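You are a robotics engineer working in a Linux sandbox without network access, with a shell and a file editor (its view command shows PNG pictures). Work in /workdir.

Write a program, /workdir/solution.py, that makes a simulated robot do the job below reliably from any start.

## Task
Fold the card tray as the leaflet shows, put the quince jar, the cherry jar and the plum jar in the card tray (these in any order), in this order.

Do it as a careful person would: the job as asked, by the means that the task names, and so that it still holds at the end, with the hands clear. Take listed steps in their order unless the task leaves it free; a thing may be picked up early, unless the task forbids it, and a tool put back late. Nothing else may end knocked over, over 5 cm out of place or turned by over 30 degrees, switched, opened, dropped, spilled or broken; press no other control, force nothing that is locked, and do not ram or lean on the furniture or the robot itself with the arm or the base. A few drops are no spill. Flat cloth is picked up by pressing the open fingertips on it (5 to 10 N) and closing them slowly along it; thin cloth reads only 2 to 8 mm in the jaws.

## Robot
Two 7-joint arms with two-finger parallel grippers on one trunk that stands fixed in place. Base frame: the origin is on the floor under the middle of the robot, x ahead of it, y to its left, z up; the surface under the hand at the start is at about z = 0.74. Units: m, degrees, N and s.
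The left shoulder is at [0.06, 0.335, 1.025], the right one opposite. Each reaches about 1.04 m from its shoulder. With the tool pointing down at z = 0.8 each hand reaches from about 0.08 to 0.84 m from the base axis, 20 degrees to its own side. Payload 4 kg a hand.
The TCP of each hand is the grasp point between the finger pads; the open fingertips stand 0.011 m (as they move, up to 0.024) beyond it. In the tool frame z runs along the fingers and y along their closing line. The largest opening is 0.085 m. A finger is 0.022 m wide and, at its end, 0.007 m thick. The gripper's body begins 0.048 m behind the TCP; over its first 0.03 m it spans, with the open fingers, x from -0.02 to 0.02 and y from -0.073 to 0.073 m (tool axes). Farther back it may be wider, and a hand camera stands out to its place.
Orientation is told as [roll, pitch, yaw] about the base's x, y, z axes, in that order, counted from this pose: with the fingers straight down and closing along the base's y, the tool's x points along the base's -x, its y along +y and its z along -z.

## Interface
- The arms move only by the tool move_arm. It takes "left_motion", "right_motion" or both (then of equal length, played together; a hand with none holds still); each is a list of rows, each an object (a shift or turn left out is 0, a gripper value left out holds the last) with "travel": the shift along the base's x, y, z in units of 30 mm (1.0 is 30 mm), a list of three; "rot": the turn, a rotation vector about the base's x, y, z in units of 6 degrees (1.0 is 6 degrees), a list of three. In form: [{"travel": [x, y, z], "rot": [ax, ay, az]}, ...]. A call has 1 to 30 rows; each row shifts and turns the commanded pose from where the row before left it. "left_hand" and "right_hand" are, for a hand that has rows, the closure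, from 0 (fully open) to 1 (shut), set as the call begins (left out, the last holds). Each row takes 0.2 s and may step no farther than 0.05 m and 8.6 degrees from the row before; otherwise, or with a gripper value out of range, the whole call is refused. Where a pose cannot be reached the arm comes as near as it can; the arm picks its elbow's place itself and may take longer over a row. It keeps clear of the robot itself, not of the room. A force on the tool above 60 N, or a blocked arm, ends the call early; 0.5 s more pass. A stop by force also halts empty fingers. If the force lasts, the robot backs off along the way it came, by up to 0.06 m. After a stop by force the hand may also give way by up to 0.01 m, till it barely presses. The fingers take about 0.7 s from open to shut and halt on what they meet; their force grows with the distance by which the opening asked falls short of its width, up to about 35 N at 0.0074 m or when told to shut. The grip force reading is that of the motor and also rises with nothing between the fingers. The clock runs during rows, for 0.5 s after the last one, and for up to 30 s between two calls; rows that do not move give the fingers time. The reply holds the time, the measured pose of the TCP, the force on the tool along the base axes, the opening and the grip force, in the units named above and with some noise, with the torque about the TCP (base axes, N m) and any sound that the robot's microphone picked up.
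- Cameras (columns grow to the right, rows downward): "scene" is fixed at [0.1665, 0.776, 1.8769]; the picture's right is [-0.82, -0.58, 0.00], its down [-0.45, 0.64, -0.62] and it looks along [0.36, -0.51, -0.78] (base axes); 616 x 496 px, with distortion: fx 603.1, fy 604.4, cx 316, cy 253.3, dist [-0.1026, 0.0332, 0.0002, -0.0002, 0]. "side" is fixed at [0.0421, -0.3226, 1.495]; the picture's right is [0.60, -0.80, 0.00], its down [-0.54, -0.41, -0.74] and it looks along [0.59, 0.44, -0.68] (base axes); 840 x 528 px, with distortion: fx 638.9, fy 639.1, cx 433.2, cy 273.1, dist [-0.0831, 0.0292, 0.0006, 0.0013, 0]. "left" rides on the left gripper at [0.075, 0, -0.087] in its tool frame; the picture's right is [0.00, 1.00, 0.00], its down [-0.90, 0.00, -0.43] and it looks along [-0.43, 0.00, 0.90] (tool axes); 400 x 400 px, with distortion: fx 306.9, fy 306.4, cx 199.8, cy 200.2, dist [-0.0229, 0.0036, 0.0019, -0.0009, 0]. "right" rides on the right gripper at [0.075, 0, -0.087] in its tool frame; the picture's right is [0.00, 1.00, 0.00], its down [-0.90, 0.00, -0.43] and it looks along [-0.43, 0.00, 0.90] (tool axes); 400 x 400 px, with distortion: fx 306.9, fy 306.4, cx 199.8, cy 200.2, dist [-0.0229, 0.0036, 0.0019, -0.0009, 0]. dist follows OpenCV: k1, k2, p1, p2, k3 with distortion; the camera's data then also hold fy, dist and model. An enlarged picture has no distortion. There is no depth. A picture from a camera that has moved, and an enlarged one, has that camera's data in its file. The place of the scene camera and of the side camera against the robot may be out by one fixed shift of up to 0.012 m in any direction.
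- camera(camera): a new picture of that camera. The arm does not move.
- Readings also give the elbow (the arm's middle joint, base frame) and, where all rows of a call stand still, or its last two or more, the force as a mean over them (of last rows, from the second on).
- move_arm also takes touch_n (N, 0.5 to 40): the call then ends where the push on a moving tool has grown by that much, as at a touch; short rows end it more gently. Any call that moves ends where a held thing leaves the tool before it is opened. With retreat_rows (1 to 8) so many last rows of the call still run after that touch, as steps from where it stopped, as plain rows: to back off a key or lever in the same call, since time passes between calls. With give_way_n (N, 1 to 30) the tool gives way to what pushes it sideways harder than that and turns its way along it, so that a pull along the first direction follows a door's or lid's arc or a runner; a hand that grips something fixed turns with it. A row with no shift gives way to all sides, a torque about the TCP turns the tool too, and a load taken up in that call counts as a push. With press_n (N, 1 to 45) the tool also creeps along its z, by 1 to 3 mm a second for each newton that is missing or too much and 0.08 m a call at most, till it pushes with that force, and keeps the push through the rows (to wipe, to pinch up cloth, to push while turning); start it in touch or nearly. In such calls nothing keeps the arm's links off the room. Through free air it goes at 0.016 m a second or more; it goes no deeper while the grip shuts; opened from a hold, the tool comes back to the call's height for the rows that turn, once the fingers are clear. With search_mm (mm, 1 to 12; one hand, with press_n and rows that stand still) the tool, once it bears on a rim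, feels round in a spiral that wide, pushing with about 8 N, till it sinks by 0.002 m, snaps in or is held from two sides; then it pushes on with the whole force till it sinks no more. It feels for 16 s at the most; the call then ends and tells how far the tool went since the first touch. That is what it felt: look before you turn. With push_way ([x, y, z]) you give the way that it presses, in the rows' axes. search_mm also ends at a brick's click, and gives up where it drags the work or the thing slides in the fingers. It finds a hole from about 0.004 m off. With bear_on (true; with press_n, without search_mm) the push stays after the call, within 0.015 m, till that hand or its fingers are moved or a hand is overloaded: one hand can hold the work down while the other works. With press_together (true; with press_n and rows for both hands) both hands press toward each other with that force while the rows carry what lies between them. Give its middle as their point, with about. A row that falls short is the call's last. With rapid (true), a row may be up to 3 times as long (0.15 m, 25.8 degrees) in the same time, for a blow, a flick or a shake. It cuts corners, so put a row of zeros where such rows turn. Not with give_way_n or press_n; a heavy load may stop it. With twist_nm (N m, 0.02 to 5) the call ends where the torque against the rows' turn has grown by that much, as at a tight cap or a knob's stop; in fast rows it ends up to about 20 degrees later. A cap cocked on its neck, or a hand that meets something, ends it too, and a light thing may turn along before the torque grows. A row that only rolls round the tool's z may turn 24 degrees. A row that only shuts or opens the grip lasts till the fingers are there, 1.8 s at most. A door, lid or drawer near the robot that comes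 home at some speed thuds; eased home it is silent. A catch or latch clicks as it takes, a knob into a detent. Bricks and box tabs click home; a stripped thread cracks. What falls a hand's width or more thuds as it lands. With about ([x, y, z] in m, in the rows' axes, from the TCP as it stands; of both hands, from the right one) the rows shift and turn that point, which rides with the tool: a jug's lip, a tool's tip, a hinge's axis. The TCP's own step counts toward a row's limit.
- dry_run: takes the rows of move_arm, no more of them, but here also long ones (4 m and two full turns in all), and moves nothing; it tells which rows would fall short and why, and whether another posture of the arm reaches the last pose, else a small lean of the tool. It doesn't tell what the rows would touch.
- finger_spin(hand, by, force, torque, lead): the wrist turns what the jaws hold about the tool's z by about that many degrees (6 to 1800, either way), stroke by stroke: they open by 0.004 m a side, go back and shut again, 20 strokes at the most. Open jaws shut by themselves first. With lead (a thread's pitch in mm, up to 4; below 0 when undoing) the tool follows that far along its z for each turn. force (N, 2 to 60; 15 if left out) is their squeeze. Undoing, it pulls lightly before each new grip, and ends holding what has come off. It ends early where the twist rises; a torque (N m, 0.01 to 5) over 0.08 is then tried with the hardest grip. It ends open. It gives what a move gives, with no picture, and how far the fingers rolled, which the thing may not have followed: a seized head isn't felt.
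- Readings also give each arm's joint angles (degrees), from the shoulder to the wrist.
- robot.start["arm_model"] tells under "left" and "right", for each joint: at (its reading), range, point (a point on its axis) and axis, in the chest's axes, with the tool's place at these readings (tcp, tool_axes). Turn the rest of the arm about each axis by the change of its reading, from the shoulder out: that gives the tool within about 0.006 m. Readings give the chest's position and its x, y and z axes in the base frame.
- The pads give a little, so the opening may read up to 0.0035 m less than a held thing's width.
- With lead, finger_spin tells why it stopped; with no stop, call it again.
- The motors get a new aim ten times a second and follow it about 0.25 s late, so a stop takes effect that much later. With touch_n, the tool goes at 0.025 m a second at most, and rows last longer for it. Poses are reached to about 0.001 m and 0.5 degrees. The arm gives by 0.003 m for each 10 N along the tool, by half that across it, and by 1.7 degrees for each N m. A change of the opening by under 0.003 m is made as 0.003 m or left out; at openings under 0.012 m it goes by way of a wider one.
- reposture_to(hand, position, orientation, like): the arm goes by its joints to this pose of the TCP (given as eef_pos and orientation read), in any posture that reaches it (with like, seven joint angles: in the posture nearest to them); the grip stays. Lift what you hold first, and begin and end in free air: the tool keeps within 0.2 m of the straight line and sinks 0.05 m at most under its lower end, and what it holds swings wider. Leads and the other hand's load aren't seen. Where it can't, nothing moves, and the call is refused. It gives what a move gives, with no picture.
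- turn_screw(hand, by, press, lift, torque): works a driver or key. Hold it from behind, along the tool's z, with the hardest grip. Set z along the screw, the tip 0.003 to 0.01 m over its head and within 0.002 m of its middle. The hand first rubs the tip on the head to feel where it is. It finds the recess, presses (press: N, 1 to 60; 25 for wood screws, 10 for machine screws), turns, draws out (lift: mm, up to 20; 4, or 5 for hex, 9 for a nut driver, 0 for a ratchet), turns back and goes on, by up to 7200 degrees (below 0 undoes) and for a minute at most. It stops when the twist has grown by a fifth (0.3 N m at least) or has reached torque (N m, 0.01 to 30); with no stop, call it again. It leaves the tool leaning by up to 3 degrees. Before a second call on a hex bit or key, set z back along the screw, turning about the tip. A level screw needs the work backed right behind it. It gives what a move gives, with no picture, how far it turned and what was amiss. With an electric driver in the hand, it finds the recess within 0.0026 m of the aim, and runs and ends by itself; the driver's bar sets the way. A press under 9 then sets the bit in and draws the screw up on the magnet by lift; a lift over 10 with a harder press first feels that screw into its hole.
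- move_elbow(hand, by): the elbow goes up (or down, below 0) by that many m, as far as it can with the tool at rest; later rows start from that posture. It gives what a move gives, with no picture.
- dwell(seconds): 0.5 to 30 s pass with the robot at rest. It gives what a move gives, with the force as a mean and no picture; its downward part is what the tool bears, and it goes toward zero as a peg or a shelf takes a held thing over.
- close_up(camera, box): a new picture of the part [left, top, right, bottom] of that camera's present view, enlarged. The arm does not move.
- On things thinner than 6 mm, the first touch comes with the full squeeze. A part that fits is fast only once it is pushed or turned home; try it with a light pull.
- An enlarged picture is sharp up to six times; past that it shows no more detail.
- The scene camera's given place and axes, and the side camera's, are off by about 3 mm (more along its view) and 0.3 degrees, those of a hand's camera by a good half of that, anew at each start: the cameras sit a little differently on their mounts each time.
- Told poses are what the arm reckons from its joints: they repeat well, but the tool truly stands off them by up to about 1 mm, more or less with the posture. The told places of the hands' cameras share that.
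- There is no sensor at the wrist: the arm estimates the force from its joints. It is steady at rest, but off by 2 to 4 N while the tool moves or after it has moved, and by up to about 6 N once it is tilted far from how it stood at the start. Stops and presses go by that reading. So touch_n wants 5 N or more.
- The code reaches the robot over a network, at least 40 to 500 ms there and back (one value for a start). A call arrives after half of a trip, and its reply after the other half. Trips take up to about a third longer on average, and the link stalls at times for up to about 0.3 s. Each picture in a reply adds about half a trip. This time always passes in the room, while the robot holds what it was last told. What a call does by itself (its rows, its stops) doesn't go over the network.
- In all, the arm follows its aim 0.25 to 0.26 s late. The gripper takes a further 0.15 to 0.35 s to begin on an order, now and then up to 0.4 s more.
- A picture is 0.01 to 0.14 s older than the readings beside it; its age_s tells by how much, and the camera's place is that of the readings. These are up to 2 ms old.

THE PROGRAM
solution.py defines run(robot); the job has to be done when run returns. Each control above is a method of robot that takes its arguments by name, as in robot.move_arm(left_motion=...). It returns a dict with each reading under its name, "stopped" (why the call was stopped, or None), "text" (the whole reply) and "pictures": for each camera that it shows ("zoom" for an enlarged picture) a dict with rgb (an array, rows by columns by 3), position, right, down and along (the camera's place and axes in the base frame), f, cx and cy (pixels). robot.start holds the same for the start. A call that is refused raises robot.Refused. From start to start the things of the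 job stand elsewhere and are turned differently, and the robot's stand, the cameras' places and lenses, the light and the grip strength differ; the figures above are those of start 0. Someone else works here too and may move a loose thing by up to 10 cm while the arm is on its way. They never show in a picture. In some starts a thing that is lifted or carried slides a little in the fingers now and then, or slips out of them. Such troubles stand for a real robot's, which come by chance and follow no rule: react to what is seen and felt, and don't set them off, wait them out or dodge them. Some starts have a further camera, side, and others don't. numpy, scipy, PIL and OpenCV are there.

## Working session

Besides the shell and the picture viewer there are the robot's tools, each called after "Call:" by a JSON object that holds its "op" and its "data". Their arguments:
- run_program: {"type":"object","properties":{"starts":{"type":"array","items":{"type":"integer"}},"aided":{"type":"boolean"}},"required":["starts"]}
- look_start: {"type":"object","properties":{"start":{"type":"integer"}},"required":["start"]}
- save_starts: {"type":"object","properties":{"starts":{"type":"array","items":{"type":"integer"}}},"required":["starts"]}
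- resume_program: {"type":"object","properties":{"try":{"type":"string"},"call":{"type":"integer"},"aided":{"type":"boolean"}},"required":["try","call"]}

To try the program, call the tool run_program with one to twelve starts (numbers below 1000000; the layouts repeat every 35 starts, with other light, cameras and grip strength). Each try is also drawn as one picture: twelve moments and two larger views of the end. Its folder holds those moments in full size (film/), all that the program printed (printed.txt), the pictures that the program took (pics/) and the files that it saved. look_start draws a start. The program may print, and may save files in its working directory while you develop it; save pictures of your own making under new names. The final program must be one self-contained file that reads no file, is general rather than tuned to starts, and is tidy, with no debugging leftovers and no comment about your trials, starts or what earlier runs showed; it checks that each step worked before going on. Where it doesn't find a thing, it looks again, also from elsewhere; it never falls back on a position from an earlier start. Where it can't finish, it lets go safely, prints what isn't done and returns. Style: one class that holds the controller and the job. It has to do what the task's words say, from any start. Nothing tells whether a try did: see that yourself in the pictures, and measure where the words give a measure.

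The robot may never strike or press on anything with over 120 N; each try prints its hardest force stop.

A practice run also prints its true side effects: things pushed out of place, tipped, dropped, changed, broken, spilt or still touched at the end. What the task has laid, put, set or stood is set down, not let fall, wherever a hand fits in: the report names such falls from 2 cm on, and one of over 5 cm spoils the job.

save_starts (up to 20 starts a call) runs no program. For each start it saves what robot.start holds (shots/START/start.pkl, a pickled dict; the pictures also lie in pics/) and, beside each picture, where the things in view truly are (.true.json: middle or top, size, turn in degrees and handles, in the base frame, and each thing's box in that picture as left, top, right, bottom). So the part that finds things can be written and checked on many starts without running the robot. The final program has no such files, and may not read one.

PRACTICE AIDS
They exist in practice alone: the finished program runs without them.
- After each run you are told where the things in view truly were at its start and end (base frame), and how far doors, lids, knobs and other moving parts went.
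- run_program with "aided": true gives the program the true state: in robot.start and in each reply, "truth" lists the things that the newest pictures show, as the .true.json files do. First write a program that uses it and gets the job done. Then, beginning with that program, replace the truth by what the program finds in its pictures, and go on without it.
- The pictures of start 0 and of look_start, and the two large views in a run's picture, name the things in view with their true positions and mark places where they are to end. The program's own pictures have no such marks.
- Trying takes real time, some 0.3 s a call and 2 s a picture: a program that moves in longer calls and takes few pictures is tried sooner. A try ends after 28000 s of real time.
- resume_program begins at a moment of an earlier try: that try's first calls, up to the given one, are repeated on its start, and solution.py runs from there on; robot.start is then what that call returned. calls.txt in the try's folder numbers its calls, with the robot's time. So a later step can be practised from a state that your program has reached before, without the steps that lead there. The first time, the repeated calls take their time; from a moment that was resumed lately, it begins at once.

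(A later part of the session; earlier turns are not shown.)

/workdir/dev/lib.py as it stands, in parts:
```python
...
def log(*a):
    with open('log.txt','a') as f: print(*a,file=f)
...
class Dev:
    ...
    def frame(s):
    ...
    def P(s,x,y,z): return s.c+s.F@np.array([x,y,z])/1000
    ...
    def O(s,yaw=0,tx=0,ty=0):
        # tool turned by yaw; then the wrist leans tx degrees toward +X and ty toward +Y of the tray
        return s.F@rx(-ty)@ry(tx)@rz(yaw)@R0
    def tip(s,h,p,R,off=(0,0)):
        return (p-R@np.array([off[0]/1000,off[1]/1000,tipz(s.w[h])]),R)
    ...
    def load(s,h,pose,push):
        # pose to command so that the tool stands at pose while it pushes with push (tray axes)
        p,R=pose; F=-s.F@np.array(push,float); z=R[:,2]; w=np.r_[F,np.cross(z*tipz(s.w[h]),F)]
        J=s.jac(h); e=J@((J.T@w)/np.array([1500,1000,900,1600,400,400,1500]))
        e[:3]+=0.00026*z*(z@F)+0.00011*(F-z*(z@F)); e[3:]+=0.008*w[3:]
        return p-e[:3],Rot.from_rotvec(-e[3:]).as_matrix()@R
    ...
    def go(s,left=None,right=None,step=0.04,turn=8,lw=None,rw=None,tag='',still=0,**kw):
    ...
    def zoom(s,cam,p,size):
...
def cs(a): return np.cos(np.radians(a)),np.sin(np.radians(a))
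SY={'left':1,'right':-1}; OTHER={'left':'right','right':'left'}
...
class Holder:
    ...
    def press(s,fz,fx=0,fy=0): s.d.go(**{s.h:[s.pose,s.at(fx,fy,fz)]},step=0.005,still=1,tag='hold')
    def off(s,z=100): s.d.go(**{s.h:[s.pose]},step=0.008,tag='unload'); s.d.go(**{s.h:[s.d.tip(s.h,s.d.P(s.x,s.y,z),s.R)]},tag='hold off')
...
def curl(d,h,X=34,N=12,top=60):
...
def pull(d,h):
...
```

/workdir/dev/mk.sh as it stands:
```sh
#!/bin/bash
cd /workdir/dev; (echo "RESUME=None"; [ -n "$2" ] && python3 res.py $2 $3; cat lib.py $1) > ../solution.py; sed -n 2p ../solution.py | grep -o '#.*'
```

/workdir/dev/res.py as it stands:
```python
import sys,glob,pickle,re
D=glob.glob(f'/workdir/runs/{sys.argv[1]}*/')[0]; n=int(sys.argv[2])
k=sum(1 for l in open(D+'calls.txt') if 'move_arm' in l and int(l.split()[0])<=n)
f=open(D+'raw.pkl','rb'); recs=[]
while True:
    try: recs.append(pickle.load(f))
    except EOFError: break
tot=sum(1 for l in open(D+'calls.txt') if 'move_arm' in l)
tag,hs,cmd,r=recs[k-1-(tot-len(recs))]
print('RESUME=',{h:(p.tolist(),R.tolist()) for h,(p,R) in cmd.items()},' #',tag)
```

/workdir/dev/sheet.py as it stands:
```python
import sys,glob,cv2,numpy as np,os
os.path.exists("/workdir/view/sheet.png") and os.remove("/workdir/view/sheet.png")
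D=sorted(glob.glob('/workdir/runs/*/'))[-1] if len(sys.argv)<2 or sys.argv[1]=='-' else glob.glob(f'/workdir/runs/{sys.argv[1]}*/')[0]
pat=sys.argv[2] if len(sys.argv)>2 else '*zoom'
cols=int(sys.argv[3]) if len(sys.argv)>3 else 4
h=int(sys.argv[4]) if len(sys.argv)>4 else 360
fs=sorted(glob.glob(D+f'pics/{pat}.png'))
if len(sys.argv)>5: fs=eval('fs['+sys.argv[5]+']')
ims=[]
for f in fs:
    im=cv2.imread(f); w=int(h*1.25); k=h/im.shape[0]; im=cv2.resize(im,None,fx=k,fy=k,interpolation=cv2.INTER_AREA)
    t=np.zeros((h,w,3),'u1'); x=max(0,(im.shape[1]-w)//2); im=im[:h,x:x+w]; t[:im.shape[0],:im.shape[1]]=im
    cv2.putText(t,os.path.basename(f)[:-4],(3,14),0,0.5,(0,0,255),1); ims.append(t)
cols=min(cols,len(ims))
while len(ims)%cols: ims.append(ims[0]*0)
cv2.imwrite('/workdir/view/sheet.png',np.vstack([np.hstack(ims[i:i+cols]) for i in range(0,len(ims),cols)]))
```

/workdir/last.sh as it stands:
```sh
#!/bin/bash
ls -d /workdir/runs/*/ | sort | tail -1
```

Call:
{"op": "resume_program", "data": {"try": "031_start20", "call": 69, "aided": true}}

```text
start 20: the program ran to its end; ended at 229 s after 29 calls; force stops 0; side effects: harvest right front ear is still touched; harvest right back ear is still touched; picture: runs/034_start20/film.png
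truly, at the start (base frame, m): card tray middle [0.498, 0.08, 0.741], turned -98.0 degrees; quince jar middle [0.54, 0.473, 0.776], turned -148.0 degrees; card tray inside top [0.502, 0.08, 0.743], turned -98.0 degrees; cherry jar middle [0.515, -0.421, 0.776], turned -160.0 degrees; plum jar middle [0.5, -0.311, 0.776], turned -101.0 degrees; card tray front wall middle [0.401, 0.095, 0.741], turned to 0.0 degrees (shut 90.0, open 0.0); card tray left front ear middle [0.424, 0.243, 0.741], turned to 0.0 degrees (shut 90.0, open 0.0); card tray left outer wall middle [0.52, 0.234, 0.741], turned to 0.0 degrees (shut 90.0, open 0.0); card tray right inner wall middle [0.465, -0.141, 0.741], turned to 0.0 degrees (shut 90.0, open 0.0); card tray left wall top middle [0.525, 0.268, 0.741], turned to 0.0 degrees (shut 90.0, open 0.0); card tray right wall top middle [0.47, -0.108, 0.741], turned to 0.0 degrees (shut 90.0, open 0.0); card tray back wall middle [0.595, 0.066, 0.741], turned to 0.0 degrees (shut 90.0, open 0.0); card tray left inner wall middle [0.53, 0.302, 0.741], turned to 0.0 degrees (shut 90.0, open 0.0); card tray left back ear middle [0.615, 0.215, 0.741], turned to 0.0 degrees (shut 90.0, open 0.0); card tray right outer wall middle [0.475, -0.073, 0.741], turned to 0.0 degrees (shut 90.0, open 0.0); card tray right front ear middle [0.38, -0.054, 0.741], turned to 0.0 degrees (shut 90.0, open 0.0)
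truly, at the end (base frame, m): card tray middle [0.497, 0.08, 0.742], turned -99.0 degrees; quince jar middle [0.54, 0.473, 0.776], turned -148.0 degrees; card tray inside top [0.501, 0.079, 0.743], turned -99.0 degrees; cherry jar middle [0.515, -0.421, 0.776], turned -160.0 degrees; plum jar middle [0.5, -0.311, 0.776], turned -101.0 degrees; card tray right front ear middle [0.441, -0.042, 0.771], turned to 73.2 degrees (shut 90.0, open 0.0); card tray right back ear middle [0.516, -0.054, 0.773], turned to 72.3 degrees (shut 90.0, open 0.0); card tray right outer wall middle [0.473, -0.074, 0.742], turned to 0.0 degrees (shut 90.0, open 0.0); card tray left back ear middle [0.554, 0.201, 0.773], turned to 73.8 degrees (shut 90.0, open 0.0); card tray right wall top middle [0.468, -0.108, 0.742], turned to 0.0 degrees (shut 90.0, open 0.0); card tray left front ear middle [0.48, 0.212, 0.771], turned to 73.3 degrees (shut 90.0, open 0.0); card tray right inner wall middle [0.463, -0.142, 0.742], turned to 0.0 degrees (shut 90.0, open 0.0); card tray left outer wall middle [0.52, 0.233, 0.742], turned to 0.7 degrees (shut 90.0, open 0.0); card tray left inner wall middle [0.529, 0.289, 0.768], turned to 53.9 degrees (shut 90.0, open 0.0); card tray left wall top middle [0.525, 0.267, 0.742], turned to -0.3 degrees (shut 90.0, open 0.0); card tray front wall middle [0.432, 0.09, 0.773], turned to 91.9 degrees (shut 90.0, open 0.0)
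truly, parts that move: card tray front wall turns from 90 (shut) to 0 (open) degrees: 0 at the start, 0 to 134.6 on the way, 91.9 at the end; card tray left front ear turns from 90 (shut) to 0 (open) degrees: 0 at the start, -0.8 to 129.4 on the way, 73.3 at the end; card tray left outer wall turns from 90 (shut) to 0 (open) degrees: 0 at the start, 0 to 23.3 on the way, 0.7 at the end; card tray right inner wall turns from 90 (shut) to 0 (open) degrees: 0 at the start, 0 to 0 on the way, 0 at the end; card tray left wall top turns from 90 (shut) to 0 (open) degrees: 0 at the start, -0.3 to 11.5 on the way, -0.3 at the end; card tray right wall top turns from 90 (shut) to 0 (open) degrees: 0 at the start, 0 to 0 on the way, 0 at the end; card tray back wall turns from 90 (shut) to 0 (open) degrees: 0 at the start, 0 to 135.4 on the way, 88.1 at the end; card tray left inner wall turns from 90 (shut) to 0 (open) degrees: 0 at the start, 0 to 98.6 on the way, 53.9 at the end
```

```bash
cd /workdir && sed -E 's/ +/ /g; s/\[ /[/g; s/RFE=[0-9.?]+ RBE=[0-9.?]+//' $(./last.sh)/log.txt | tail -42 | cut -c1-300; python3 dev/sheet.py - '*zoom' 3 400
```

```text
[0.497 0.08 0.74 ] -9.0
[1] again L tip[0.2 274.3 40.3] e[0.3 -0.7 0.3],0.1 F[-0.6 1.3 0.3] w0.0 FW=74.2 BW=74.9 LFE=73.5 LBE=74.0  LIW=24.8 |[0 0 1] a0 t0 
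[2] again L tip[0.8 269.1 4.4] e[0.9 0.2 0.4],0.3 F[0.1 1.4 1.6] w0.0 FW=74.2 BW=74.9 LFE=73.5 LBE=74.0  LIW=24.8 |[0 0 1] a0 t0 
[3] curl L tip[0.7 208.6 45.1] e[0.8 0.1 0.7],0.3 F[-0.7 2.3 2.3] w0.0 FW=74.2 BW=74.9 LFE=73.5 LBE=74.0  LOW=3.5 LWT=11.4 LIW=73.4 |[0 0 1] a0 t0 
[4] up L tip[0.6 164.2 60.6] e[0.7 -0.2 0.3],0.3 F[1.1 3.5 1.4] w0.0 FW=74.2 BW=74.9 LFE=73.5 LBE=74.0  LOW=23.3 LWT=11.5 LIW=98.6 |[0 0 1] a0 t0 
[5] up L tip[0.5 132.2 63.7] e[0.6 -0.2 0.3],0.4 F[-0.5 0.8 1.8] w0.0 FW=74.2 BW=74.8 LFE=73.5 LBE=74.0  LOW=6.2 LIW=54.3 |[0 0 1] a0 t0 
[6] R tip[-0.5 -35. 5.8] e[-0.5 -0. -0.2],0.2 F[1. -0.3 -0.5] w0.0 FW=74.2 BW=74.8 LFE=73.5 LBE=74.0  LOW=6.2 LIW=54.2 |[0 0 1] a0 t0 
[7] R tip[-0.9 -34.9 119.2] e[-0.9 0.1 -0.8],0.2 F[0.6 -0.7 -0.2] w0.0 FW=74.2 BW=74.8 LFE=73.5 LBE=74.0  LOW=6.2 LIW=54.2 |[0 0 1] a0 t0 
[8] pull over R tip[-0.6 -124. 109.2] e[-0.6 1. -0.8],0.2 F[2.1 1.7 0.5] w85.2 FW=74.2? BW=74.8 LFE=73.5 LBE=74.0  LOW=6.2 LIW=54.2 |[0 0 1] a0 t0 
[9] pull over R tip[-0. -124.4 75.1] e[-0. 0.7 0.1],0.1 F[1.8 0.2 0. ] w85.2 FW=74.2? BW=74.8 LFE=73.5 LBE=74.0  LOW=6.2 LIW=54.2 |[0 0 1] a0 t0 
[10] pull press R tip[-0.3 -124.4 65.7] e[0.5 1.7 4. ],0.5 F[1.1 -0.7 7.4] w85.9 FW=75.7 BW=74.8? LFE=73.5 LBE=74.0  LOW=6.2 LIW=54.2 |[0 0 2] a0 t0 
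[11] pull R tip[-0.7 -125.4 61.9] e[0.4 1.1 3.2],0.3 F[1.8 -1.5 5.8] w72.0 FW=85.1 BW=74.8? LFE=73.5 LBE=74.0  LOW=6.2 LIW=54.2 |[0 0 1] a0 t0 
[12] pull R tip[-0.2 -125.1 58.6] e[0.9 1.4 2.5],0.3 F[0.9 -1.7 6.5] w56.9 FW=91.2 BW=74.8? LFE=73.4 LBE=73.9  LOW=3.5 LIW=54.0 |[0 0 1] a0 t0 
[13] pull R tip[-0.5 -124.9 58.5] e[0.5 1.5 4. ],0.4 F[-0.4 -1.1 7.7] w47.3 FW=91.9 BW=74.8? LFE=73.3 LBE=73.8  LOW=0.7 LIW=53.9 |[0 0 2] a0 t0 
[16] climb L tip[1.2 119.5 72.7] e[1.3 -0.5 -0.3],0.3 F[-0.5 1.1 1.4] w0.0 FW=91.9 BW=74.8? LFE=73.3 LBE=73.8  LOW=0.7 LIW=53.9 |[0 0 2] a0 t0 
[17] top 10 L tip[-0.4 114.7 66.8] e[1.3 -0.4 -0.1],0.2 F[0.3 0.4 2. ] w0.0 FW=91.9 BW=74.8? LFE=73.3 LBE=73.8  LOW=0.7 LIW=53.9 |[0 0 2] a0 t0 
[18] top 25 L tip[-0.4 113.5 66. ] e[1.4 0.1 0.1],0.2 F[0.1 0.6 1.6] w0.0 FW=91.9 BW=74.8? LFE=73.3 LBE=73.8  LOW=0.7 LIW=53.9 |[0 0 2] a0 t0 
[19] top 40 L tip[-0.7 112.5 64.7] e[1.2 0.1 0.3],0.2 F[0.3 0.7 1.3] w0.0 FW=91.9 BW=74.8? LFE=73.3 LBE=73.8  LOW=0.7 LIW=53.9 |[0 0 2] a0 t0 
[20] top 55 L tip[-0.7 111.5 62.9] e[1.4 -0.6 0.5],0.3 F[0.2 0.6 1.1] w0.0 FW=91.9 BW=74.8? LFE=73.3 LBE=73.8  LOW=0.7 LIW=53.9 |[0 0 2] a0 t0 
[21] top 70 L tip[-1.7 112.5 60.1] e[0.8 -0.1 -0.1],0.3 F[-0.7 0.3 0.7] w0.0 FW=91.9 BW=74.8? LFE=73.3 LBE=73.8  LOW=0.7 LIW=53.9 |[0 0 2] a0 t0 
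[22] top 85 L tip[-1.4 112.8 58.4] e[1.2 -0.9 0.6],0.3 F[-1.1 0.2 0.9] w0.0 FW=91.9 BW=74.8? LFE=73.3 LBE=73.8  LOW=0.7 LIW=53.9 |[0 0 2] a0 t0 
[23] top 90 L tip[-1.5 114. 57.5] e[1.2 -0.3 0.5],0.3 F[-0.8 -0.1 1.5] w0.0 FW=91.9 BW=74.8? LFE=73.3 LBE=73.8  LOW=0.7 LIW=53.9 |[0 0 2] a0 t0 
[24] top L tip[-2.3 114.4 54.3] e[1.4 -0. 0.8],0.4 F[-0.4 0.1 1.4] w0.0 FW=91.9 BW=74.8? LFE=73.3 LBE=73.8  LOW=0.7 LIW=53.9 |[0 0 2] a0 t0 
[26] ease L tip[0.6 112.8 64.2] e[1.2 -0.4 0.4],0.3 F[-0.5 0.2 0.1] w0.0 FW=91.9? BW=88.1 LFE=73.3 LBE=73.8  LOW=0.7 LIW=53.9 |[0 0 2] a0 t0 
[27] ease L tip[1.4 112.7 70.5] e[1.4 -0.3 0.5],0.2 F[-0.1 -0.2 0.3] w0.0 FW=91.9? BW=88.1 LFE=73.3 LBE=73.8  LOW=0.7 LIW=53.9 |[0 0 2] a0 t0 
[28] off L tip[1.7 112.8 100.9] e[1.7 -0.1 0.9],0.3 F[0.9 1.5 -1.1] w0.0 FW=91.9 BW=88.1? LFE=73.3 LBE=73.8  LOW=0.7 LIW=53.9 |[0 0 2] a0 t0 
```

View /workdir/view/sheet.png

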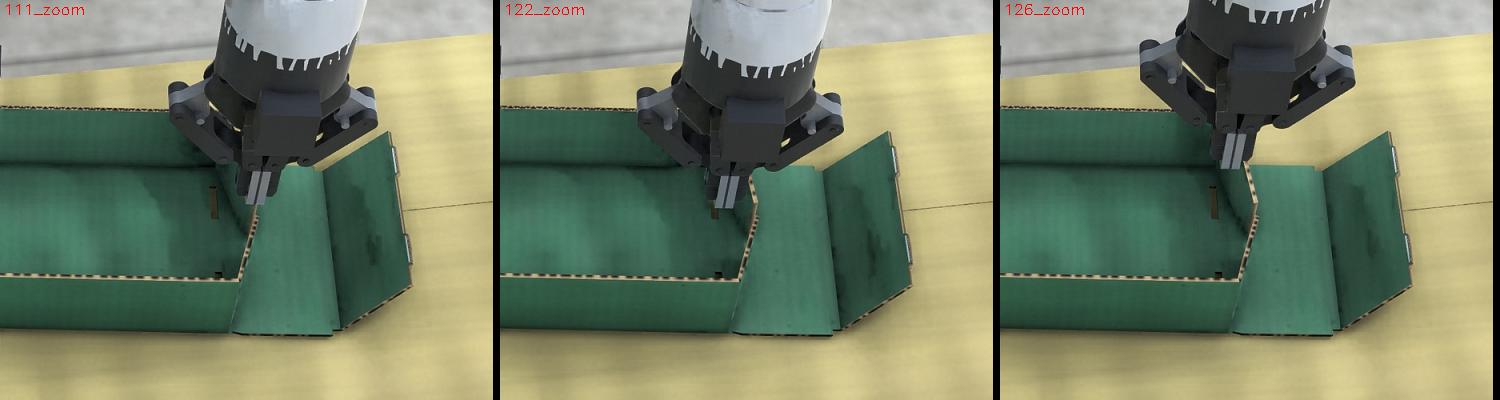

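```bash
cd /workdir && cat >> dev/lib.py <<'EOF'
def edge(d,h,u,z,lean=0,w=0,X=0):
    d.w[h]=w/1000; sy=SY[h]
    return d.tip(h,d.P(X,sy*u,z),d.O(0,0,sy*lean),off=(0,-sy*(w/2+7)))
def raise2(d,h):
    E=lambda *a: edge(d,h,*a)
    d.go(**{h:[E(268,45,35)]},tag='again'); d.go(**{h:[E(258,11,35)]},step=0.01,tag='again')
    d.go(**{h:[E(234,11,35)]},step=0.006,tag='under')
    def up(a):
        c,s=cs(a); r=np.interp(a,[5,45,80],[111,104,81]); return E(123.3+r*c,1.4+r*s,np.interp(a,[40,85],[35,5]))
    for a0,a1 in((5,25),(25,45),(45,65),(65,80),(80,90)):
        d.go(**{h:[up(a) for a in np.linspace(a0,a1,5)[1:]]},step=0.012,tag=f'up {a1}')
def crease(d,h,top=62):
    sy=SY[h]
    def at(t,F=8):
        c,s=cs(t); return d.load(h,edge(d,h,122.2-17.5*s,64.4+17.5*c),(0,-sy*F*c,-F*s))
    for t in np.linspace(15,top,5):
        d.go(**{h:at(t,min(8,t/4))},step=0.003,tag=f'crease {t:.0f}')
def roll(d,h):
    sy=SY[h]
    Q=lambda u,z,w: edge(d,h,u-w-7,z,0,w)
    d.go(**{h:[edge(d,h,100,75)]},step=0.004,tag='slide')
    d.go(**{h:Q(128,76,46),h[0]+'w':0.046},step=0.004,still=3,tag='open')
    for u,z in [(128,68),(128,60),(126,50),(125,40),(125,30)]:
        d.go(**{h:Q(u,z,46)},step=0.005,tag=f'down {z}')
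    for w,z in [(38,27),(30,24),(24,22),(18,20),(14,18),(11,16),(8,12),(8,6)]:
        d.go(**{h:Q(125,z,w),h[0]+'w':w/1000},step=0.003,still=2,tag=f'close {w}')
        log('   grip',d.last[h+'_gripper_force'])
EOF
cat > dev/e24.py <<'EOF'
def run(robot):
    d=Dev(robot); d.frame(); log(d.c,d.a); h='left'; sy=1; R=d.O(); d.w[h]=0; d.w['right']=0
    raise2(d,h)
    d.go(right=[d.tip('right',d.P(0,-35,6),d.O(0,0,-8))],step=0.008); d.go(right=[d.tip('right',d.P(0,-35,120),d.O(0,0,-8))])
    pull(d,'right')
    d.go(right=d.load('right',d.tip('right',d.P(0,-125,58),d.O(-90)),(0,0,-20)),step=0.003,tag='bear')
    d.zoom('scene',d.P(0,120,60),0.25)
    crease(d,h)
    d.zoom('scene',d.P(0,120,60),0.25)
    roll(d,h)
    d.zoom('scene',d.P(0,120,60),0.25)
    d.go(left=edge(d,h,100,8,0,36),lw=0.036,still=3,tag='open')
    d.go(left=edge(d,h,100,100,0,36),step=0.02,tag='up')
    d.zoom('scene',d.P(0,120,60),0.25)
EOF
dev/mk.sh e24.py 031 69
```

```text
# off
```

Call:
{"op": "resume_program", "data": {"try": "031_start20", "call": 69, "aided": true}}

```text
start 20: the program ran to its end; ended at 243 s after 44 calls; force stops 0; side effects: none; picture: runs/035_start20/film.png
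truly, at the start (base frame, m): card tray middle [0.498, 0.08, 0.741], turned -98.0 degrees; quince jar middle [0.54, 0.473, 0.776], turned -148.0 degrees; card tray inside top [0.502, 0.08, 0.743], turned -98.0 degrees; cherry jar middle [0.515, -0.421, 0.776], turned -160.0 degrees; plum jar middle [0.5, -0.311, 0.776], turned -101.0 degrees; card tray front wall middle [0.401, 0.095, 0.741], turned to 0.0 degrees (shut 90.0, open 0.0); card tray left front ear middle [0.424, 0.243, 0.741], turned to 0.0 degrees (shut 90.0, open 0.0); card tray left outer wall middle [0.52, 0.234, 0.741], turned to 0.0 degrees (shut 90.0, open 0.0); card tray right inner wall middle [0.465, -0.141, 0.741], turned to 0.0 degrees (shut 90.0, open 0.0); card tray left wall top middle [0.525, 0.268, 0.741], turned to 0.0 degrees (shut 90.0, open 0.0); card tray right wall top middle [0.47, -0.108, 0.741], turned to 0.0 degrees (shut 90.0, open 0.0); card tray back wall middle [0.595, 0.066, 0.741], turned to 0.0 degrees (shut 90.0, open 0.0); card tray left inner wall middle [0.53, 0.302, 0.741], turned to 0.0 degrees (shut 90.0, open 0.0); card tray left back ear middle [0.615, 0.215, 0.741], turned to 0.0 degrees (shut 90.0, open 0.0); card tray right outer wall middle [0.475, -0.073, 0.741], turned to 0.0 degrees (shut 90.0, open 0.0); card tray right front ear middle [0.38, -0.054, 0.741], turned to 0.0 degrees (shut 90.0, open 0.0)
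truly, at the end (base frame, m): card tray middle [0.474, -0.063, 0.741], turned -98.0 degrees; quince jar middle [0.54, 0.473, 0.776], turned -147.0 degrees; card tray inside top [0.478, -0.064, 0.743], turned -98.0 degrees; cherry jar middle [0.515, -0.421, 0.776], turned -160.0 degrees; plum jar middle [0.5, -0.349, 0.776], turned -99.0 degrees; card tray front wall middle [0.399, -0.053, 0.772], turned to 72.6 degrees (shut 90.0, open 0.0); card tray back wall middle [0.549, -0.074, 0.772], turned to 73.3 degrees (shut 90.0, open 0.0); card tray left inner wall middle [0.503, 0.145, 0.777], turned to 46.1 degrees (shut 90.0, open 0.0); card tray left front ear middle [0.444, 0.071, 0.779], turned to 73.3 degrees (shut 90.0, open 0.0); card tray left back ear middle [0.539, 0.057, 0.779], turned to 73.8 degrees (shut 90.0, open 0.0); card tray left wall top middle [0.501, 0.124, 0.751], turned to 1.1 degrees (shut 90.0, open 0.0); card tray left outer wall middle [0.496, 0.09, 0.746], turned to 8.1 degrees (shut 90.0, open 0.0); card tray right front ear middle [0.409, -0.183, 0.779], turned to 73.9 degrees (shut 90.0, open 0.0); card tray right back ear middle [0.504, -0.197, 0.779], turned to 72.9 degrees (shut 90.0, open 0.0); card tray right outer wall middle [0.453, -0.217, 0.742], turned to 0.0 degrees (shut 90.0, open 0.0); card tray right wall top middle [0.448, -0.251, 0.742], turned to -0.0 degrees (shut 90.0, open 0.0)
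truly, parts that move: card tray front wall turns from 90 (shut) to 0 (open) degrees: 0 at the start, 0 to 74.2 on the way, 72.6 at the end; card tray left front ear turns from 90 (shut) to 0 (open) degrees: 0 at the start, 0 to 75.8 on the way, 73.3 at the end; card tray left outer wall turns from 90 (shut) to 0 (open) degrees: 0 at the start, 0 to 54.9 on the way, 8.1 at the end; card tray right inner wall turns from 90 (shut) to 0 (open) degrees: 0 at the start, 0 to 0 on the way, 0 at the end; card tray left wall top turns from 90 (shut) to 0 (open) degrees: 0 at the start, -0.3 to 13 on the way, 1.1 at the end; card tray right wall top turns from 90 (shut) to 0 (open) degrees: 0 at the start, 0 to 0 on the way, -0 at the end; card tray back wall turns from 90 (shut) to 0 (open) degrees: 0 at the start, 0 to 74.9 on the way, 73.3 at the end; card tray left inner wall turns from 90 (shut) to 0 (open) degrees: 0 at the start, 0 to 86.8 on the way, 46.1 at the end
```

```bash
cd /workdir && sed -E 's/ +/ /g; s/\[ /[/g; s/RFE=[0-9.?]+ RBE=[0-9.?]+//; s/ e\[[^]]*\],[0-9.]+//g' $(./last.sh)/log.txt | tail -52 | cut -c1-300; python3 dev/sheet.py - '*zoom' 4 340
```

```text
[0.497 0.08 0.74 ] -9.0
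[1] again L tip[1.1 273.6 41.2] F[0.9 2.3 3.3] w0.0 FW=74.2 BW=74.9 LFE=73.5 LBE=74.0  LIW=24.8 |[0 0 1] a0 t0 
[2] again L tip[0.6 262.9 6.8] F[0.7 1.1 3.4] w0.0 FW=74.2 BW=74.9 LFE=73.5 LBE=74.0  LIW=24.8 |[0 0 1] a0 t0 
[3] under L tip[1. 240.1 7.2] F[0.6 1.1 2.4] w0.0 FW=74.2 BW=74.9 LFE=73.5 LBE=74.0  LOW=2.3 LWT=2.3 LIW=28.5 |[0 0 1] a0 t0 
[4] up 25 L tip[1. 226.5 42.8] F[0.6 2.8 2. ] w0.0 FW=74.2 BW=74.9 LFE=73.5 LBE=74.0  LOW=11.9 LWT=6.2 LIW=37.3 |[0 0 1] a0 t0 
[5] up 45 L tip[0.9 202.6 71.4] F[-0.3 2.8 1.6] w0.0 FW=74.2 BW=74.9 LFE=73.5 LBE=74.0  LOW=25.7 LWT=9.1 LIW=44.1 |[0 0 1] a0 t0 
[6] up 65 L tip[1. 169.4 81.4] F[-0.4 2.7 3.7] w0.0 FW=74.2 BW=74.9 LFE=73.5 LBE=74.0  LOW=35.6 LWT=13.0 LIW=63.1 |[0 0 1] a0 t0 
[7] up 80 L tip[1.1 144.4 81.3] F[0.8 4.8 1.9] w0.0 FW=74.2 BW=74.9 LFE=73.5 LBE=74.0  LOW=45.9 LWT=13.0 LIW=78.2 |[0 0 1] a0 t0 
[8] up 90 L tip[0.4 130.4 82.6] F[0.1 3.7 2.5] w0.0 FW=72.6 BW=73.4 LFE=75.8 LBE=76.3  LOW=54.9 LWT=11.8 LIW=81.0 |[0 0 1] a0 t0 
[9] R tip[-0.1 -35.1 6.1] F[0.8 -0.7 -0.1] w0.0 FW=72.6 BW=73.4 LFE=73.4 LBE=73.9  LOW=24.1 LWT=0.9 LIW=42.3 |[-1 -108 1] a0 t0 
[10] R tip[-0.6 -34.8 118.2] F[1.7 0.6 0.7] w0.0 FW=72.6 BW=73.4 LFE=73.4 LBE=73.9  LOW=24.1 LWT=0.9 LIW=42.0 |[-1 -108 1] a0 t0 
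[11] pull over R tip[-0.6 -123.8 109.8] F[0. 0.6 0. ] w85.2 FW=72.6 BW=73.4 LFE=73.4 LBE=73.9  LOW=24.1 LWT=0.9 LIW=42.0 |[-1 -108 1] a0 t0 
[12] pull over R tip[-0.8 -124.3 74.5] F[1.2 0.1 0.2] w85.2 FW=72.6 BW=73.4 LFE=73.4 LBE=73.9  LOW=24.1 LWT=0.9 LIW=42.0 |[-1 -108 1] a0 t0 
[13] pull press R tip[-1.3 -125.3 60.8] F[1.6 -0.5 0.7] w85.2 FW=72.6 BW=73.4 LFE=73.4 LBE=73.9  LOW=24.1 LWT=0.9 LIW=42.0 |[-1 -108 1] a0 t0 
[14] pull R tip[-1.5 -125.6 58. ] F[2. -0.5 0.2] w70.3 FW=72.6 BW=73.4 LFE=73.4 LBE=73.9  LOW=24.1 LWT=0.9 LIW=42.0 |[-1 -108 1] a0 t0 
[15] pull R tip[-1.3 -125.5 55.8] F[0.9 -0.1 -0.2] w58.3 FW=72.6 BW=73.4 LFE=73.4 LBE=73.9  LOW=24.1 LWT=0.9 LIW=42.0 |[-1 -108 1] a0 t0 
[16] pull R tip[-1.4 -125.5 54.1] F[0.8 -0.1 -0.2] w48.4 FW=72.6 BW=73.4 LFE=73.4 LBE=73.9  LOW=24.1 LWT=0.9 LIW=42.0 |[-1 -108 1] a0 t0 
[17] bear R tip[-2.3 -126.8 46.9] F[1.4 -0.7 1. ] w48.4 FW=72.6 BW=73.4 LFE=73.4 LBE=73.9  LOW=24.1 LWT=0.9 LIW=42.0 |[-1 -108 1] a0 t0 
[20] crease 15 L tip[1.3 121.8 81.4] F[-0.6 1.4 0.2] w0.0 FW=72.6 BW=73.4 LFE=73.4 LBE=73.9  LOW=24.1 LWT=0.9 LIW=42.0 |[-1 -108 1] a0 t0 
[21] crease 27 L tip[1.2 117.1 79. ] F[-0.5 1.2 0.6] w0.0 FW=72.6 BW=73.4 LFE=73.4 LBE=73.9  LOW=24.1 LWT=0.9 LIW=42.0 |[-1 -108 1] a0 t0 
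[22] crease 38 L tip[0.6 114.1 76.4] F[-0.8 2.5 1. ] w0.0 FW=72.6 BW=73.4 LFE=73.4 LBE=73.9  LOW=21.8 LWT=1.3 LIW=46.8 |[-1 -108 1] a0 t0 
[23] crease 50 L tip[0.7 113.3 73.3] F[-0.6 1.9 1.7] w0.0 FW=72.6 BW=73.4 LFE=73.4 LBE=73.9  LOW=18.3 LWT=2.2 LIW=51.8 |[-1 -108 1] a0 t0 
[24] crease 62 L tip[0.5 111.5 69.7] F[-0.9 3.1 1.7] w0.0 FW=72.6 BW=73.4 LFE=73.4 LBE=73.9  LOW=14.4 LWT=3.2 LIW=57.5 |[-1 -108 1] a0 t0 
[26] slide L tip[1.5 106.7 75.1] F[-1.2 2.6 0.4] w0.0 FW=72.6 BW=73.4 LFE=73.4 LBE=73.9  LOW=18.4 LWT=3.3 LIW=57.0 |[-1 -108 1] a0 t0 
[27] open L tip[1.7 104.6 75.7] F[-0.9 2.7 1.4] w46.0 FW=72.6 BW=73.4 LFE=73.4 LBE=73.9  LOW=26.9 LWT=6.6 LIW=68.5 |[-1 -108 1] a0 t0 
[28] down 68 L tip[1.1 105.4 68. ] F[-1.3 1.8 1.9] w46.0 FW=72.6 BW=73.4 LFE=73.4 LBE=73.9  LOW=28.7 LWT=6.3 LIW=67.4 |[-1 -108 1] a0 t0 
[29] down 60 L tip[1.2 105. 60.3] F[-1.5 2.3 2.5] w46.0 FW=72.6 BW=73.4 LFE=73.4 LBE=73.9  LOW=28.9 LWT=6.7 LIW=69.8 |[-1 -108 1] a0 t0 
[30] down 50 L tip[1.5 103.8 50.5] F[-1.1 2.3 3.1] w45.6 FW=72.6 BW=73.4 LFE=73.4 LBE=73.9  LOW=22.1 LWT=8.7 LIW=80.7 |[-1 -108 1] a0 t0 
[31] down 40 L tip[0.9 101.8 40.3] F[-0.4 3. 3.1] w46.0 FW=72.6 BW=73.4 LFE=73.3 LBE=73.8  LOW=16.4 LWT=7.9 LIW=79.5 |[0 -119 2] a1 t0 
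[32] down 30 L tip[1.5 101.7 30.7] F[0.6 4. 2.7] w45.6 FW=72.6 BW=73.4 LFE=73.3 LBE=73.8  LOW=8.5 LWT=8.7 LIW=86.8 |[-1 -122 2] a1 t0 
[33] close 38 L tip[1.3 105.8 27.5] F[1. 1.7 2.2] w37.6 FW=72.6 BW=73.4 LFE=73.3 LBE=73.8  LOW=5.1 LWT=7.8 LIW=83.7 |[-1 -122 2] a1 t0 
 grip 0.2
[34] close 30 L tip[1.2 110.5 24.5] F[1.1 1.9 2.1] w29.5 FW=72.6 BW=73.4 LFE=73.3 LBE=73.8  LOW=2.5 LWT=7.0 LIW=79.2 |[-1 -122 2] a1 t0 
 grip 0.0
[35] close 24 L tip[1.2 113.4 22.2] F[0.1 1.4 1.5] w24.4 FW=72.6 BW=73.4 LFE=73.3 LBE=73.8  LOW=1.2 LWT=6.2 LIW=76.2 |[-1 -122 2] a1 t0 
 grip 0.0
[36] close 18 L tip[1.2 115.9 20.5] F[0.2 0.6 0.9] w18.0 FW=72.6 BW=73.4 LFE=73.3 LBE=73.8  LOW=0.7 LWT=5.6 LIW=71.9 |[-1 -122 2] a1 t0 
 grip 0.1
[37] close 14 L tip[1. 117.9 18.6] F[0.6 0.7 0.5] w13.9 FW=72.6 BW=73.4 LFE=73.3 LBE=73.8  LWT=5.0 LIW=68.8 |[-1 -122 2] a1 t0 
 grip 0.0
[38] close 11 L tip[1. 120.1 17.1] F[-0. 0.8 2.6] w10.8 FW=72.6 BW=73.4 LFE=73.3 LBE=73.8  LWT=3.5 LIW=67.0 |[-1 -122 2] a1 t0 
 grip 0.0
[39] close 8 L tip[1. 121.1 11.9] F[-0.8 0.5 0.3] w8.9 FW=72.6 BW=73.4 LFE=73.3 LBE=73.8  LOW=1.0 LWT=1.5 LIW=55.5 |[-1 -131 2] a1 t0 
 grip 0.0
[40] close 8 L tip[1.3 121. 6.5] F[-0.9 1.8 1.7] w8.4 FW=72.6 BW=73.4 LFE=73.3 LBE=73.8  LIW=50.2 |[0 -137 2] a1 t0 
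 grip 0.1
[42] open L tip[0.8 125. 8.6] F[-0.6 1.5 0. ] w36.4 FW=72.6 BW=73.3 LFE=73.3 LBE=73.8  LWT=1.2 LIW=51.7 |[0 -145 2] a1 t0 
[43] up L tip[1.1 124.7 100.6] F[-1.2 -0.2 0. ] w36.4 FW=72.6 BW=73.3 LFE=73.3 LBE=73.8  LOW=8.1 LWT=1.1 LIW=46.1 |[0 -145 1] a1 t0 
```

View /workdir/view/sheet.png

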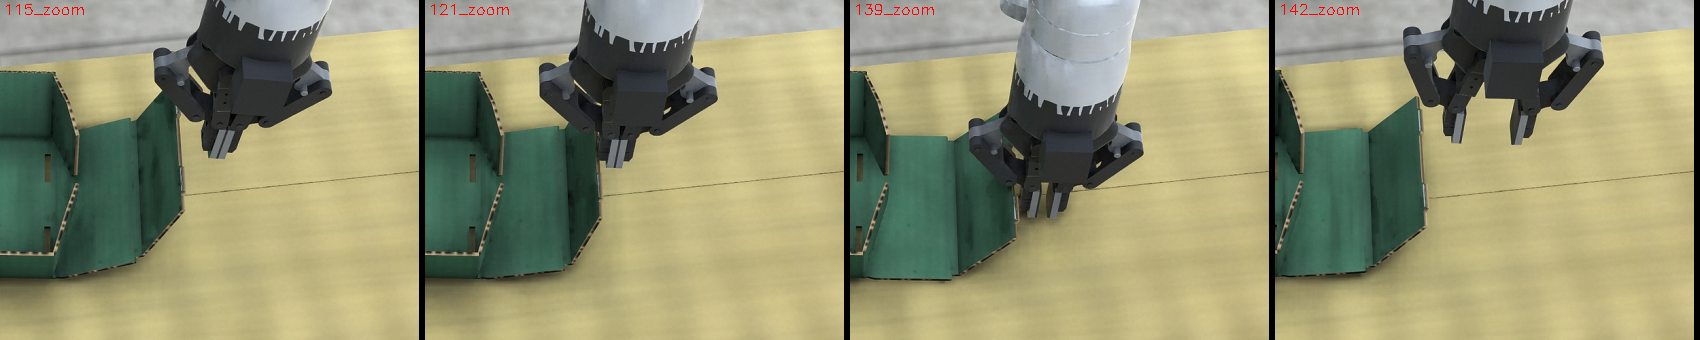

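```bash
cd /workdir && python3 - <<'EOF'
s=open('dev/lib.py').read()
i=s.index('def raise2'); j=s.index('def crease')
s=s[:i]+'''def raise2(d,h):
    E=lambda *a: edge(d,h,*a)
    d.go(**{h:[E(268,45,35)]},tag='again'); d.go(**{h:[E(258,11,35)]},step=0.01,tag='again')
    d.go(**{h:[E(234,11,35)]},step=0.006,tag='under')
    def up(a,gap=0):
        c,s=cs(a); r=np.interp(a,[5,45,110],[111,105,102]); return E(123.3+r*c+gap,1.4+r*s,np.interp(a,[40,110],[35,5]))
    for a0,a1 in((5,45),(45,65),(65,85),(85,100),(100,116)):
        d.go(**{h:[up(a) for a in np.linspace(a0,a1,5)[1:]]},step=0.012,tag=f'up {a1}',still=15*(a1>110))
    d.go(**{h:[up(a) for a in np.linspace(116,65,10)[1:]]+[up(60,25)]},step=0.012,tag='back')
    d.go(**{h:[E(210,160,0)]},tag='clear')
def reraise(d,h):
    E=lambda *a: edge(d,h,*a)
    def up(a,gap=0):
        c,s=cs(a); return E(123.3+80*c+gap,1.4+80*s,np.interp(a,[55,90],[25,0]))
    d.go(**{h:[E(210,160,0),up(48,20)]},tag='again')
    for a0,a1 in((48,70),(70,82),(82,92)):
        d.go(**{h:[up(a) for a in np.linspace(a0,a1,5)[1:]]},step=0.012,tag=f'up {a1}')
def pull2(d,h,lean=12,bear=20):
    sy=SY[h]; R=d.O(-90,0,-sy*lean); d.w[h]=0.085
    T=lambda z: d.tip(h,d.P(0,sy*123,z),R)
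    d.go(**{h:[d.tip(h,d.P(0,sy*90,160),R),T(90)],h[0]+'w':0.085},tag='pull over')
    d.go(**{h:[T(75)]},step=0.01,tag='pull over')
    d.go(**{h:[d.load(h,T(66),(0,0,-8))]},step=0.004,tag='pull press')
    for w in(70,58,52):
        d.w[h]=w/1000
        d.go(**{h:[d.load(h,T(np.interp(w,[48,85],[60,66])),(0,0,-10))],h[0]+'w':w/1000},still=2,tag='pull')
    d.go(**{h:[d.load(h,T(60),(0,0,-bear))]},step=0.003,tag='bear')
'''+s[j:]
open('dev/lib.py','w').write(s)
EOF
cat > dev/e25.py <<'EOF'
def run(robot):
    d=Dev(robot); d.frame(); log(d.c,d.a); d.w['left']=0; d.w['right']=0
    raise2(d,'left')
    d.go(right=[d.tip('right',d.P(0,-35,6),d.O(0,0,-8))],step=0.008); d.go(right=[d.tip('right',d.P(0,-35,130),d.O(0,0,-8)),d.tip('right',d.P(0,-260,130),d.O())])
    d.go(left=[d.tip('left',d.P(0,35,160),d.O())]); d.frame()
    H=Holder(d,'left',0,35,tilt=0); H.press(32)
    curl(d,'right'); raise2(d,'right')
    H.off(160); d.frame()
    pull2(d,'left')
    h='right'
    d.zoom('scene',d.P(0,0,60),0.4)
    reraise(d,h)
    crease(d,h)
    d.zoom('scene',d.P(0,-120,60),0.25)
    roll(d,h)
    d.zoom('scene',d.P(0,-120,60),0.25)
    d.go(right=edge(d,h,100,8,0,36),rw=0.036,still=3,tag='open')
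    d.go(right=edge(d,h,100,100,0,36),step=0.02,tag='up')
    d.zoom('scene',d.P(0,-120,60),0.25)
EOF
dev/mk.sh e25.py 031 69
```

```text
# off
```

Call:
{"op": "resume_program", "data": {"try": "031_start20", "call": 69, "aided": true}}

```text
start 20: the program ran to its end; ended at 304 s after 70 calls; force stops 0; side effects: none; picture: runs/036_start20/film.png
truly, at the start (base frame, m): card tray middle [0.498, 0.08, 0.741], turned -98.0 degrees; quince jar middle [0.54, 0.473, 0.776], turned -148.0 degrees; card tray inside top [0.502, 0.08, 0.743], turned -98.0 degrees; cherry jar middle [0.515, -0.421, 0.776], turned -160.0 degrees; plum jar middle [0.5, -0.311, 0.776], turned -101.0 degrees; card tray front wall middle [0.401, 0.095, 0.741], turned to 0.0 degrees (shut 90.0, open 0.0); card tray left front ear middle [0.424, 0.243, 0.741], turned to 0.0 degrees (shut 90.0, open 0.0); card tray left outer wall middle [0.52, 0.234, 0.741], turned to 0.0 degrees (shut 90.0, open 0.0); card tray right inner wall middle [0.465, -0.141, 0.741], turned to 0.0 degrees (shut 90.0, open 0.0); card tray left wall top middle [0.525, 0.268, 0.741], turned to 0.0 degrees (shut 90.0, open 0.0); card tray right wall top middle [0.47, -0.108, 0.741], turned to 0.0 degrees (shut 90.0, open 0.0); card tray back wall middle [0.595, 0.066, 0.741], turned to 0.0 degrees (shut 90.0, open 0.0); card tray left inner wall middle [0.53, 0.302, 0.741], turned to 0.0 degrees (shut 90.0, open 0.0); card tray left back ear middle [0.615, 0.215, 0.741], turned to 0.0 degrees (shut 90.0, open 0.0); card tray right outer wall middle [0.475, -0.073, 0.741], turned to 0.0 degrees (shut 90.0, open 0.0); card tray right front ear middle [0.38, -0.054, 0.741], turned to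 0.0 degrees (shut 90.0, open 0.0)
truly, at the end (base frame, m): card tray middle [0.522, 0.255, 0.741], turned -99.0 degrees; quince jar middle [0.54, 0.473, 0.776], turned -148.0 degrees; card tray inside top [0.526, 0.254, 0.743], turned -99.0 degrees; cherry jar middle [0.515, -0.421, 0.776], turned -160.0 degrees; plum jar middle [0.5, -0.311, 0.776], turned -101.0 degrees; card tray right inner wall middle [0.493, 0.062, 0.809], turned to 23.0 degrees (shut 90.0, open 0.0); card tray right front ear middle [0.454, 0.136, 0.779], turned to 74.1 degrees (shut 90.0, open 0.0); card tray right back ear middle [0.551, 0.12, 0.779], turned to 73.1 degrees (shut 90.0, open 0.0); card tray right wall top middle [0.495, 0.08, 0.781], turned to -0.6 degrees (shut 90.0, open 0.0); card tray right outer wall middle [0.5, 0.108, 0.76], turned to 36.3 degrees (shut 90.0, open 0.0); card tray front wall middle [0.446, 0.267, 0.771], turned to 71.1 degrees (shut 90.0, open 0.0); card tray back wall middle [0.598, 0.243, 0.771], turned to 71.2 degrees (shut 90.0, open 0.0); card tray left front ear middle [0.493, 0.39, 0.779], turned to 72.8 degrees (shut 90.0, open 0.0); card tray left back ear middle [0.59, 0.375, 0.779], turned to 73.3 degrees (shut 90.0, open 0.0); card tray left outer wall middle [0.544, 0.399, 0.764], turned to 44.6 degrees (shut 90.0, open 0.0); card tray left wall top middle [0.548, 0.424, 0.788], turned to 1.1 degrees (shut 90.0, open 0.0)
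truly, parts that move: card tray front wall turns from 90 (shut) to 0 (open) degrees: 0 at the start, 0 to 74.2 on the way, 71.1 at the end; card tray left front ear turns from 90 (shut) to 0 (open) degrees: 0 at the start, 0 to 95.5 on the way, 72.8 at the end; card tray left outer wall turns from 90 (shut) to 0 (open) degrees: 0 at the start, 0 to 92 on the way, 44.6 at the end; card tray right inner wall turns from 90 (shut) to 0 (open) degrees: 0 at the start, 0 to 54.5 on the way, 23 at the end; card tray left wall top turns from 90 (shut) to 0 (open) degrees: 0 at the start, -0.3 to 11.2 on the way, 1.1 at the end; card tray right wall top turns from 90 (shut) to 0 (open) degrees: 0 at the start, -0.6 to 11.1 on the way, -0.6 at the end; card tray back wall turns from 90 (shut) to 0 (open) degrees: 0 at the start, 0 to 74.9 on the way, 71.2 at the end; card tray left inner wall turns from 90 (shut) to 0 (open) degrees: 0 at the start, 0 to 48.4 on the way, 25.6 at the end
```

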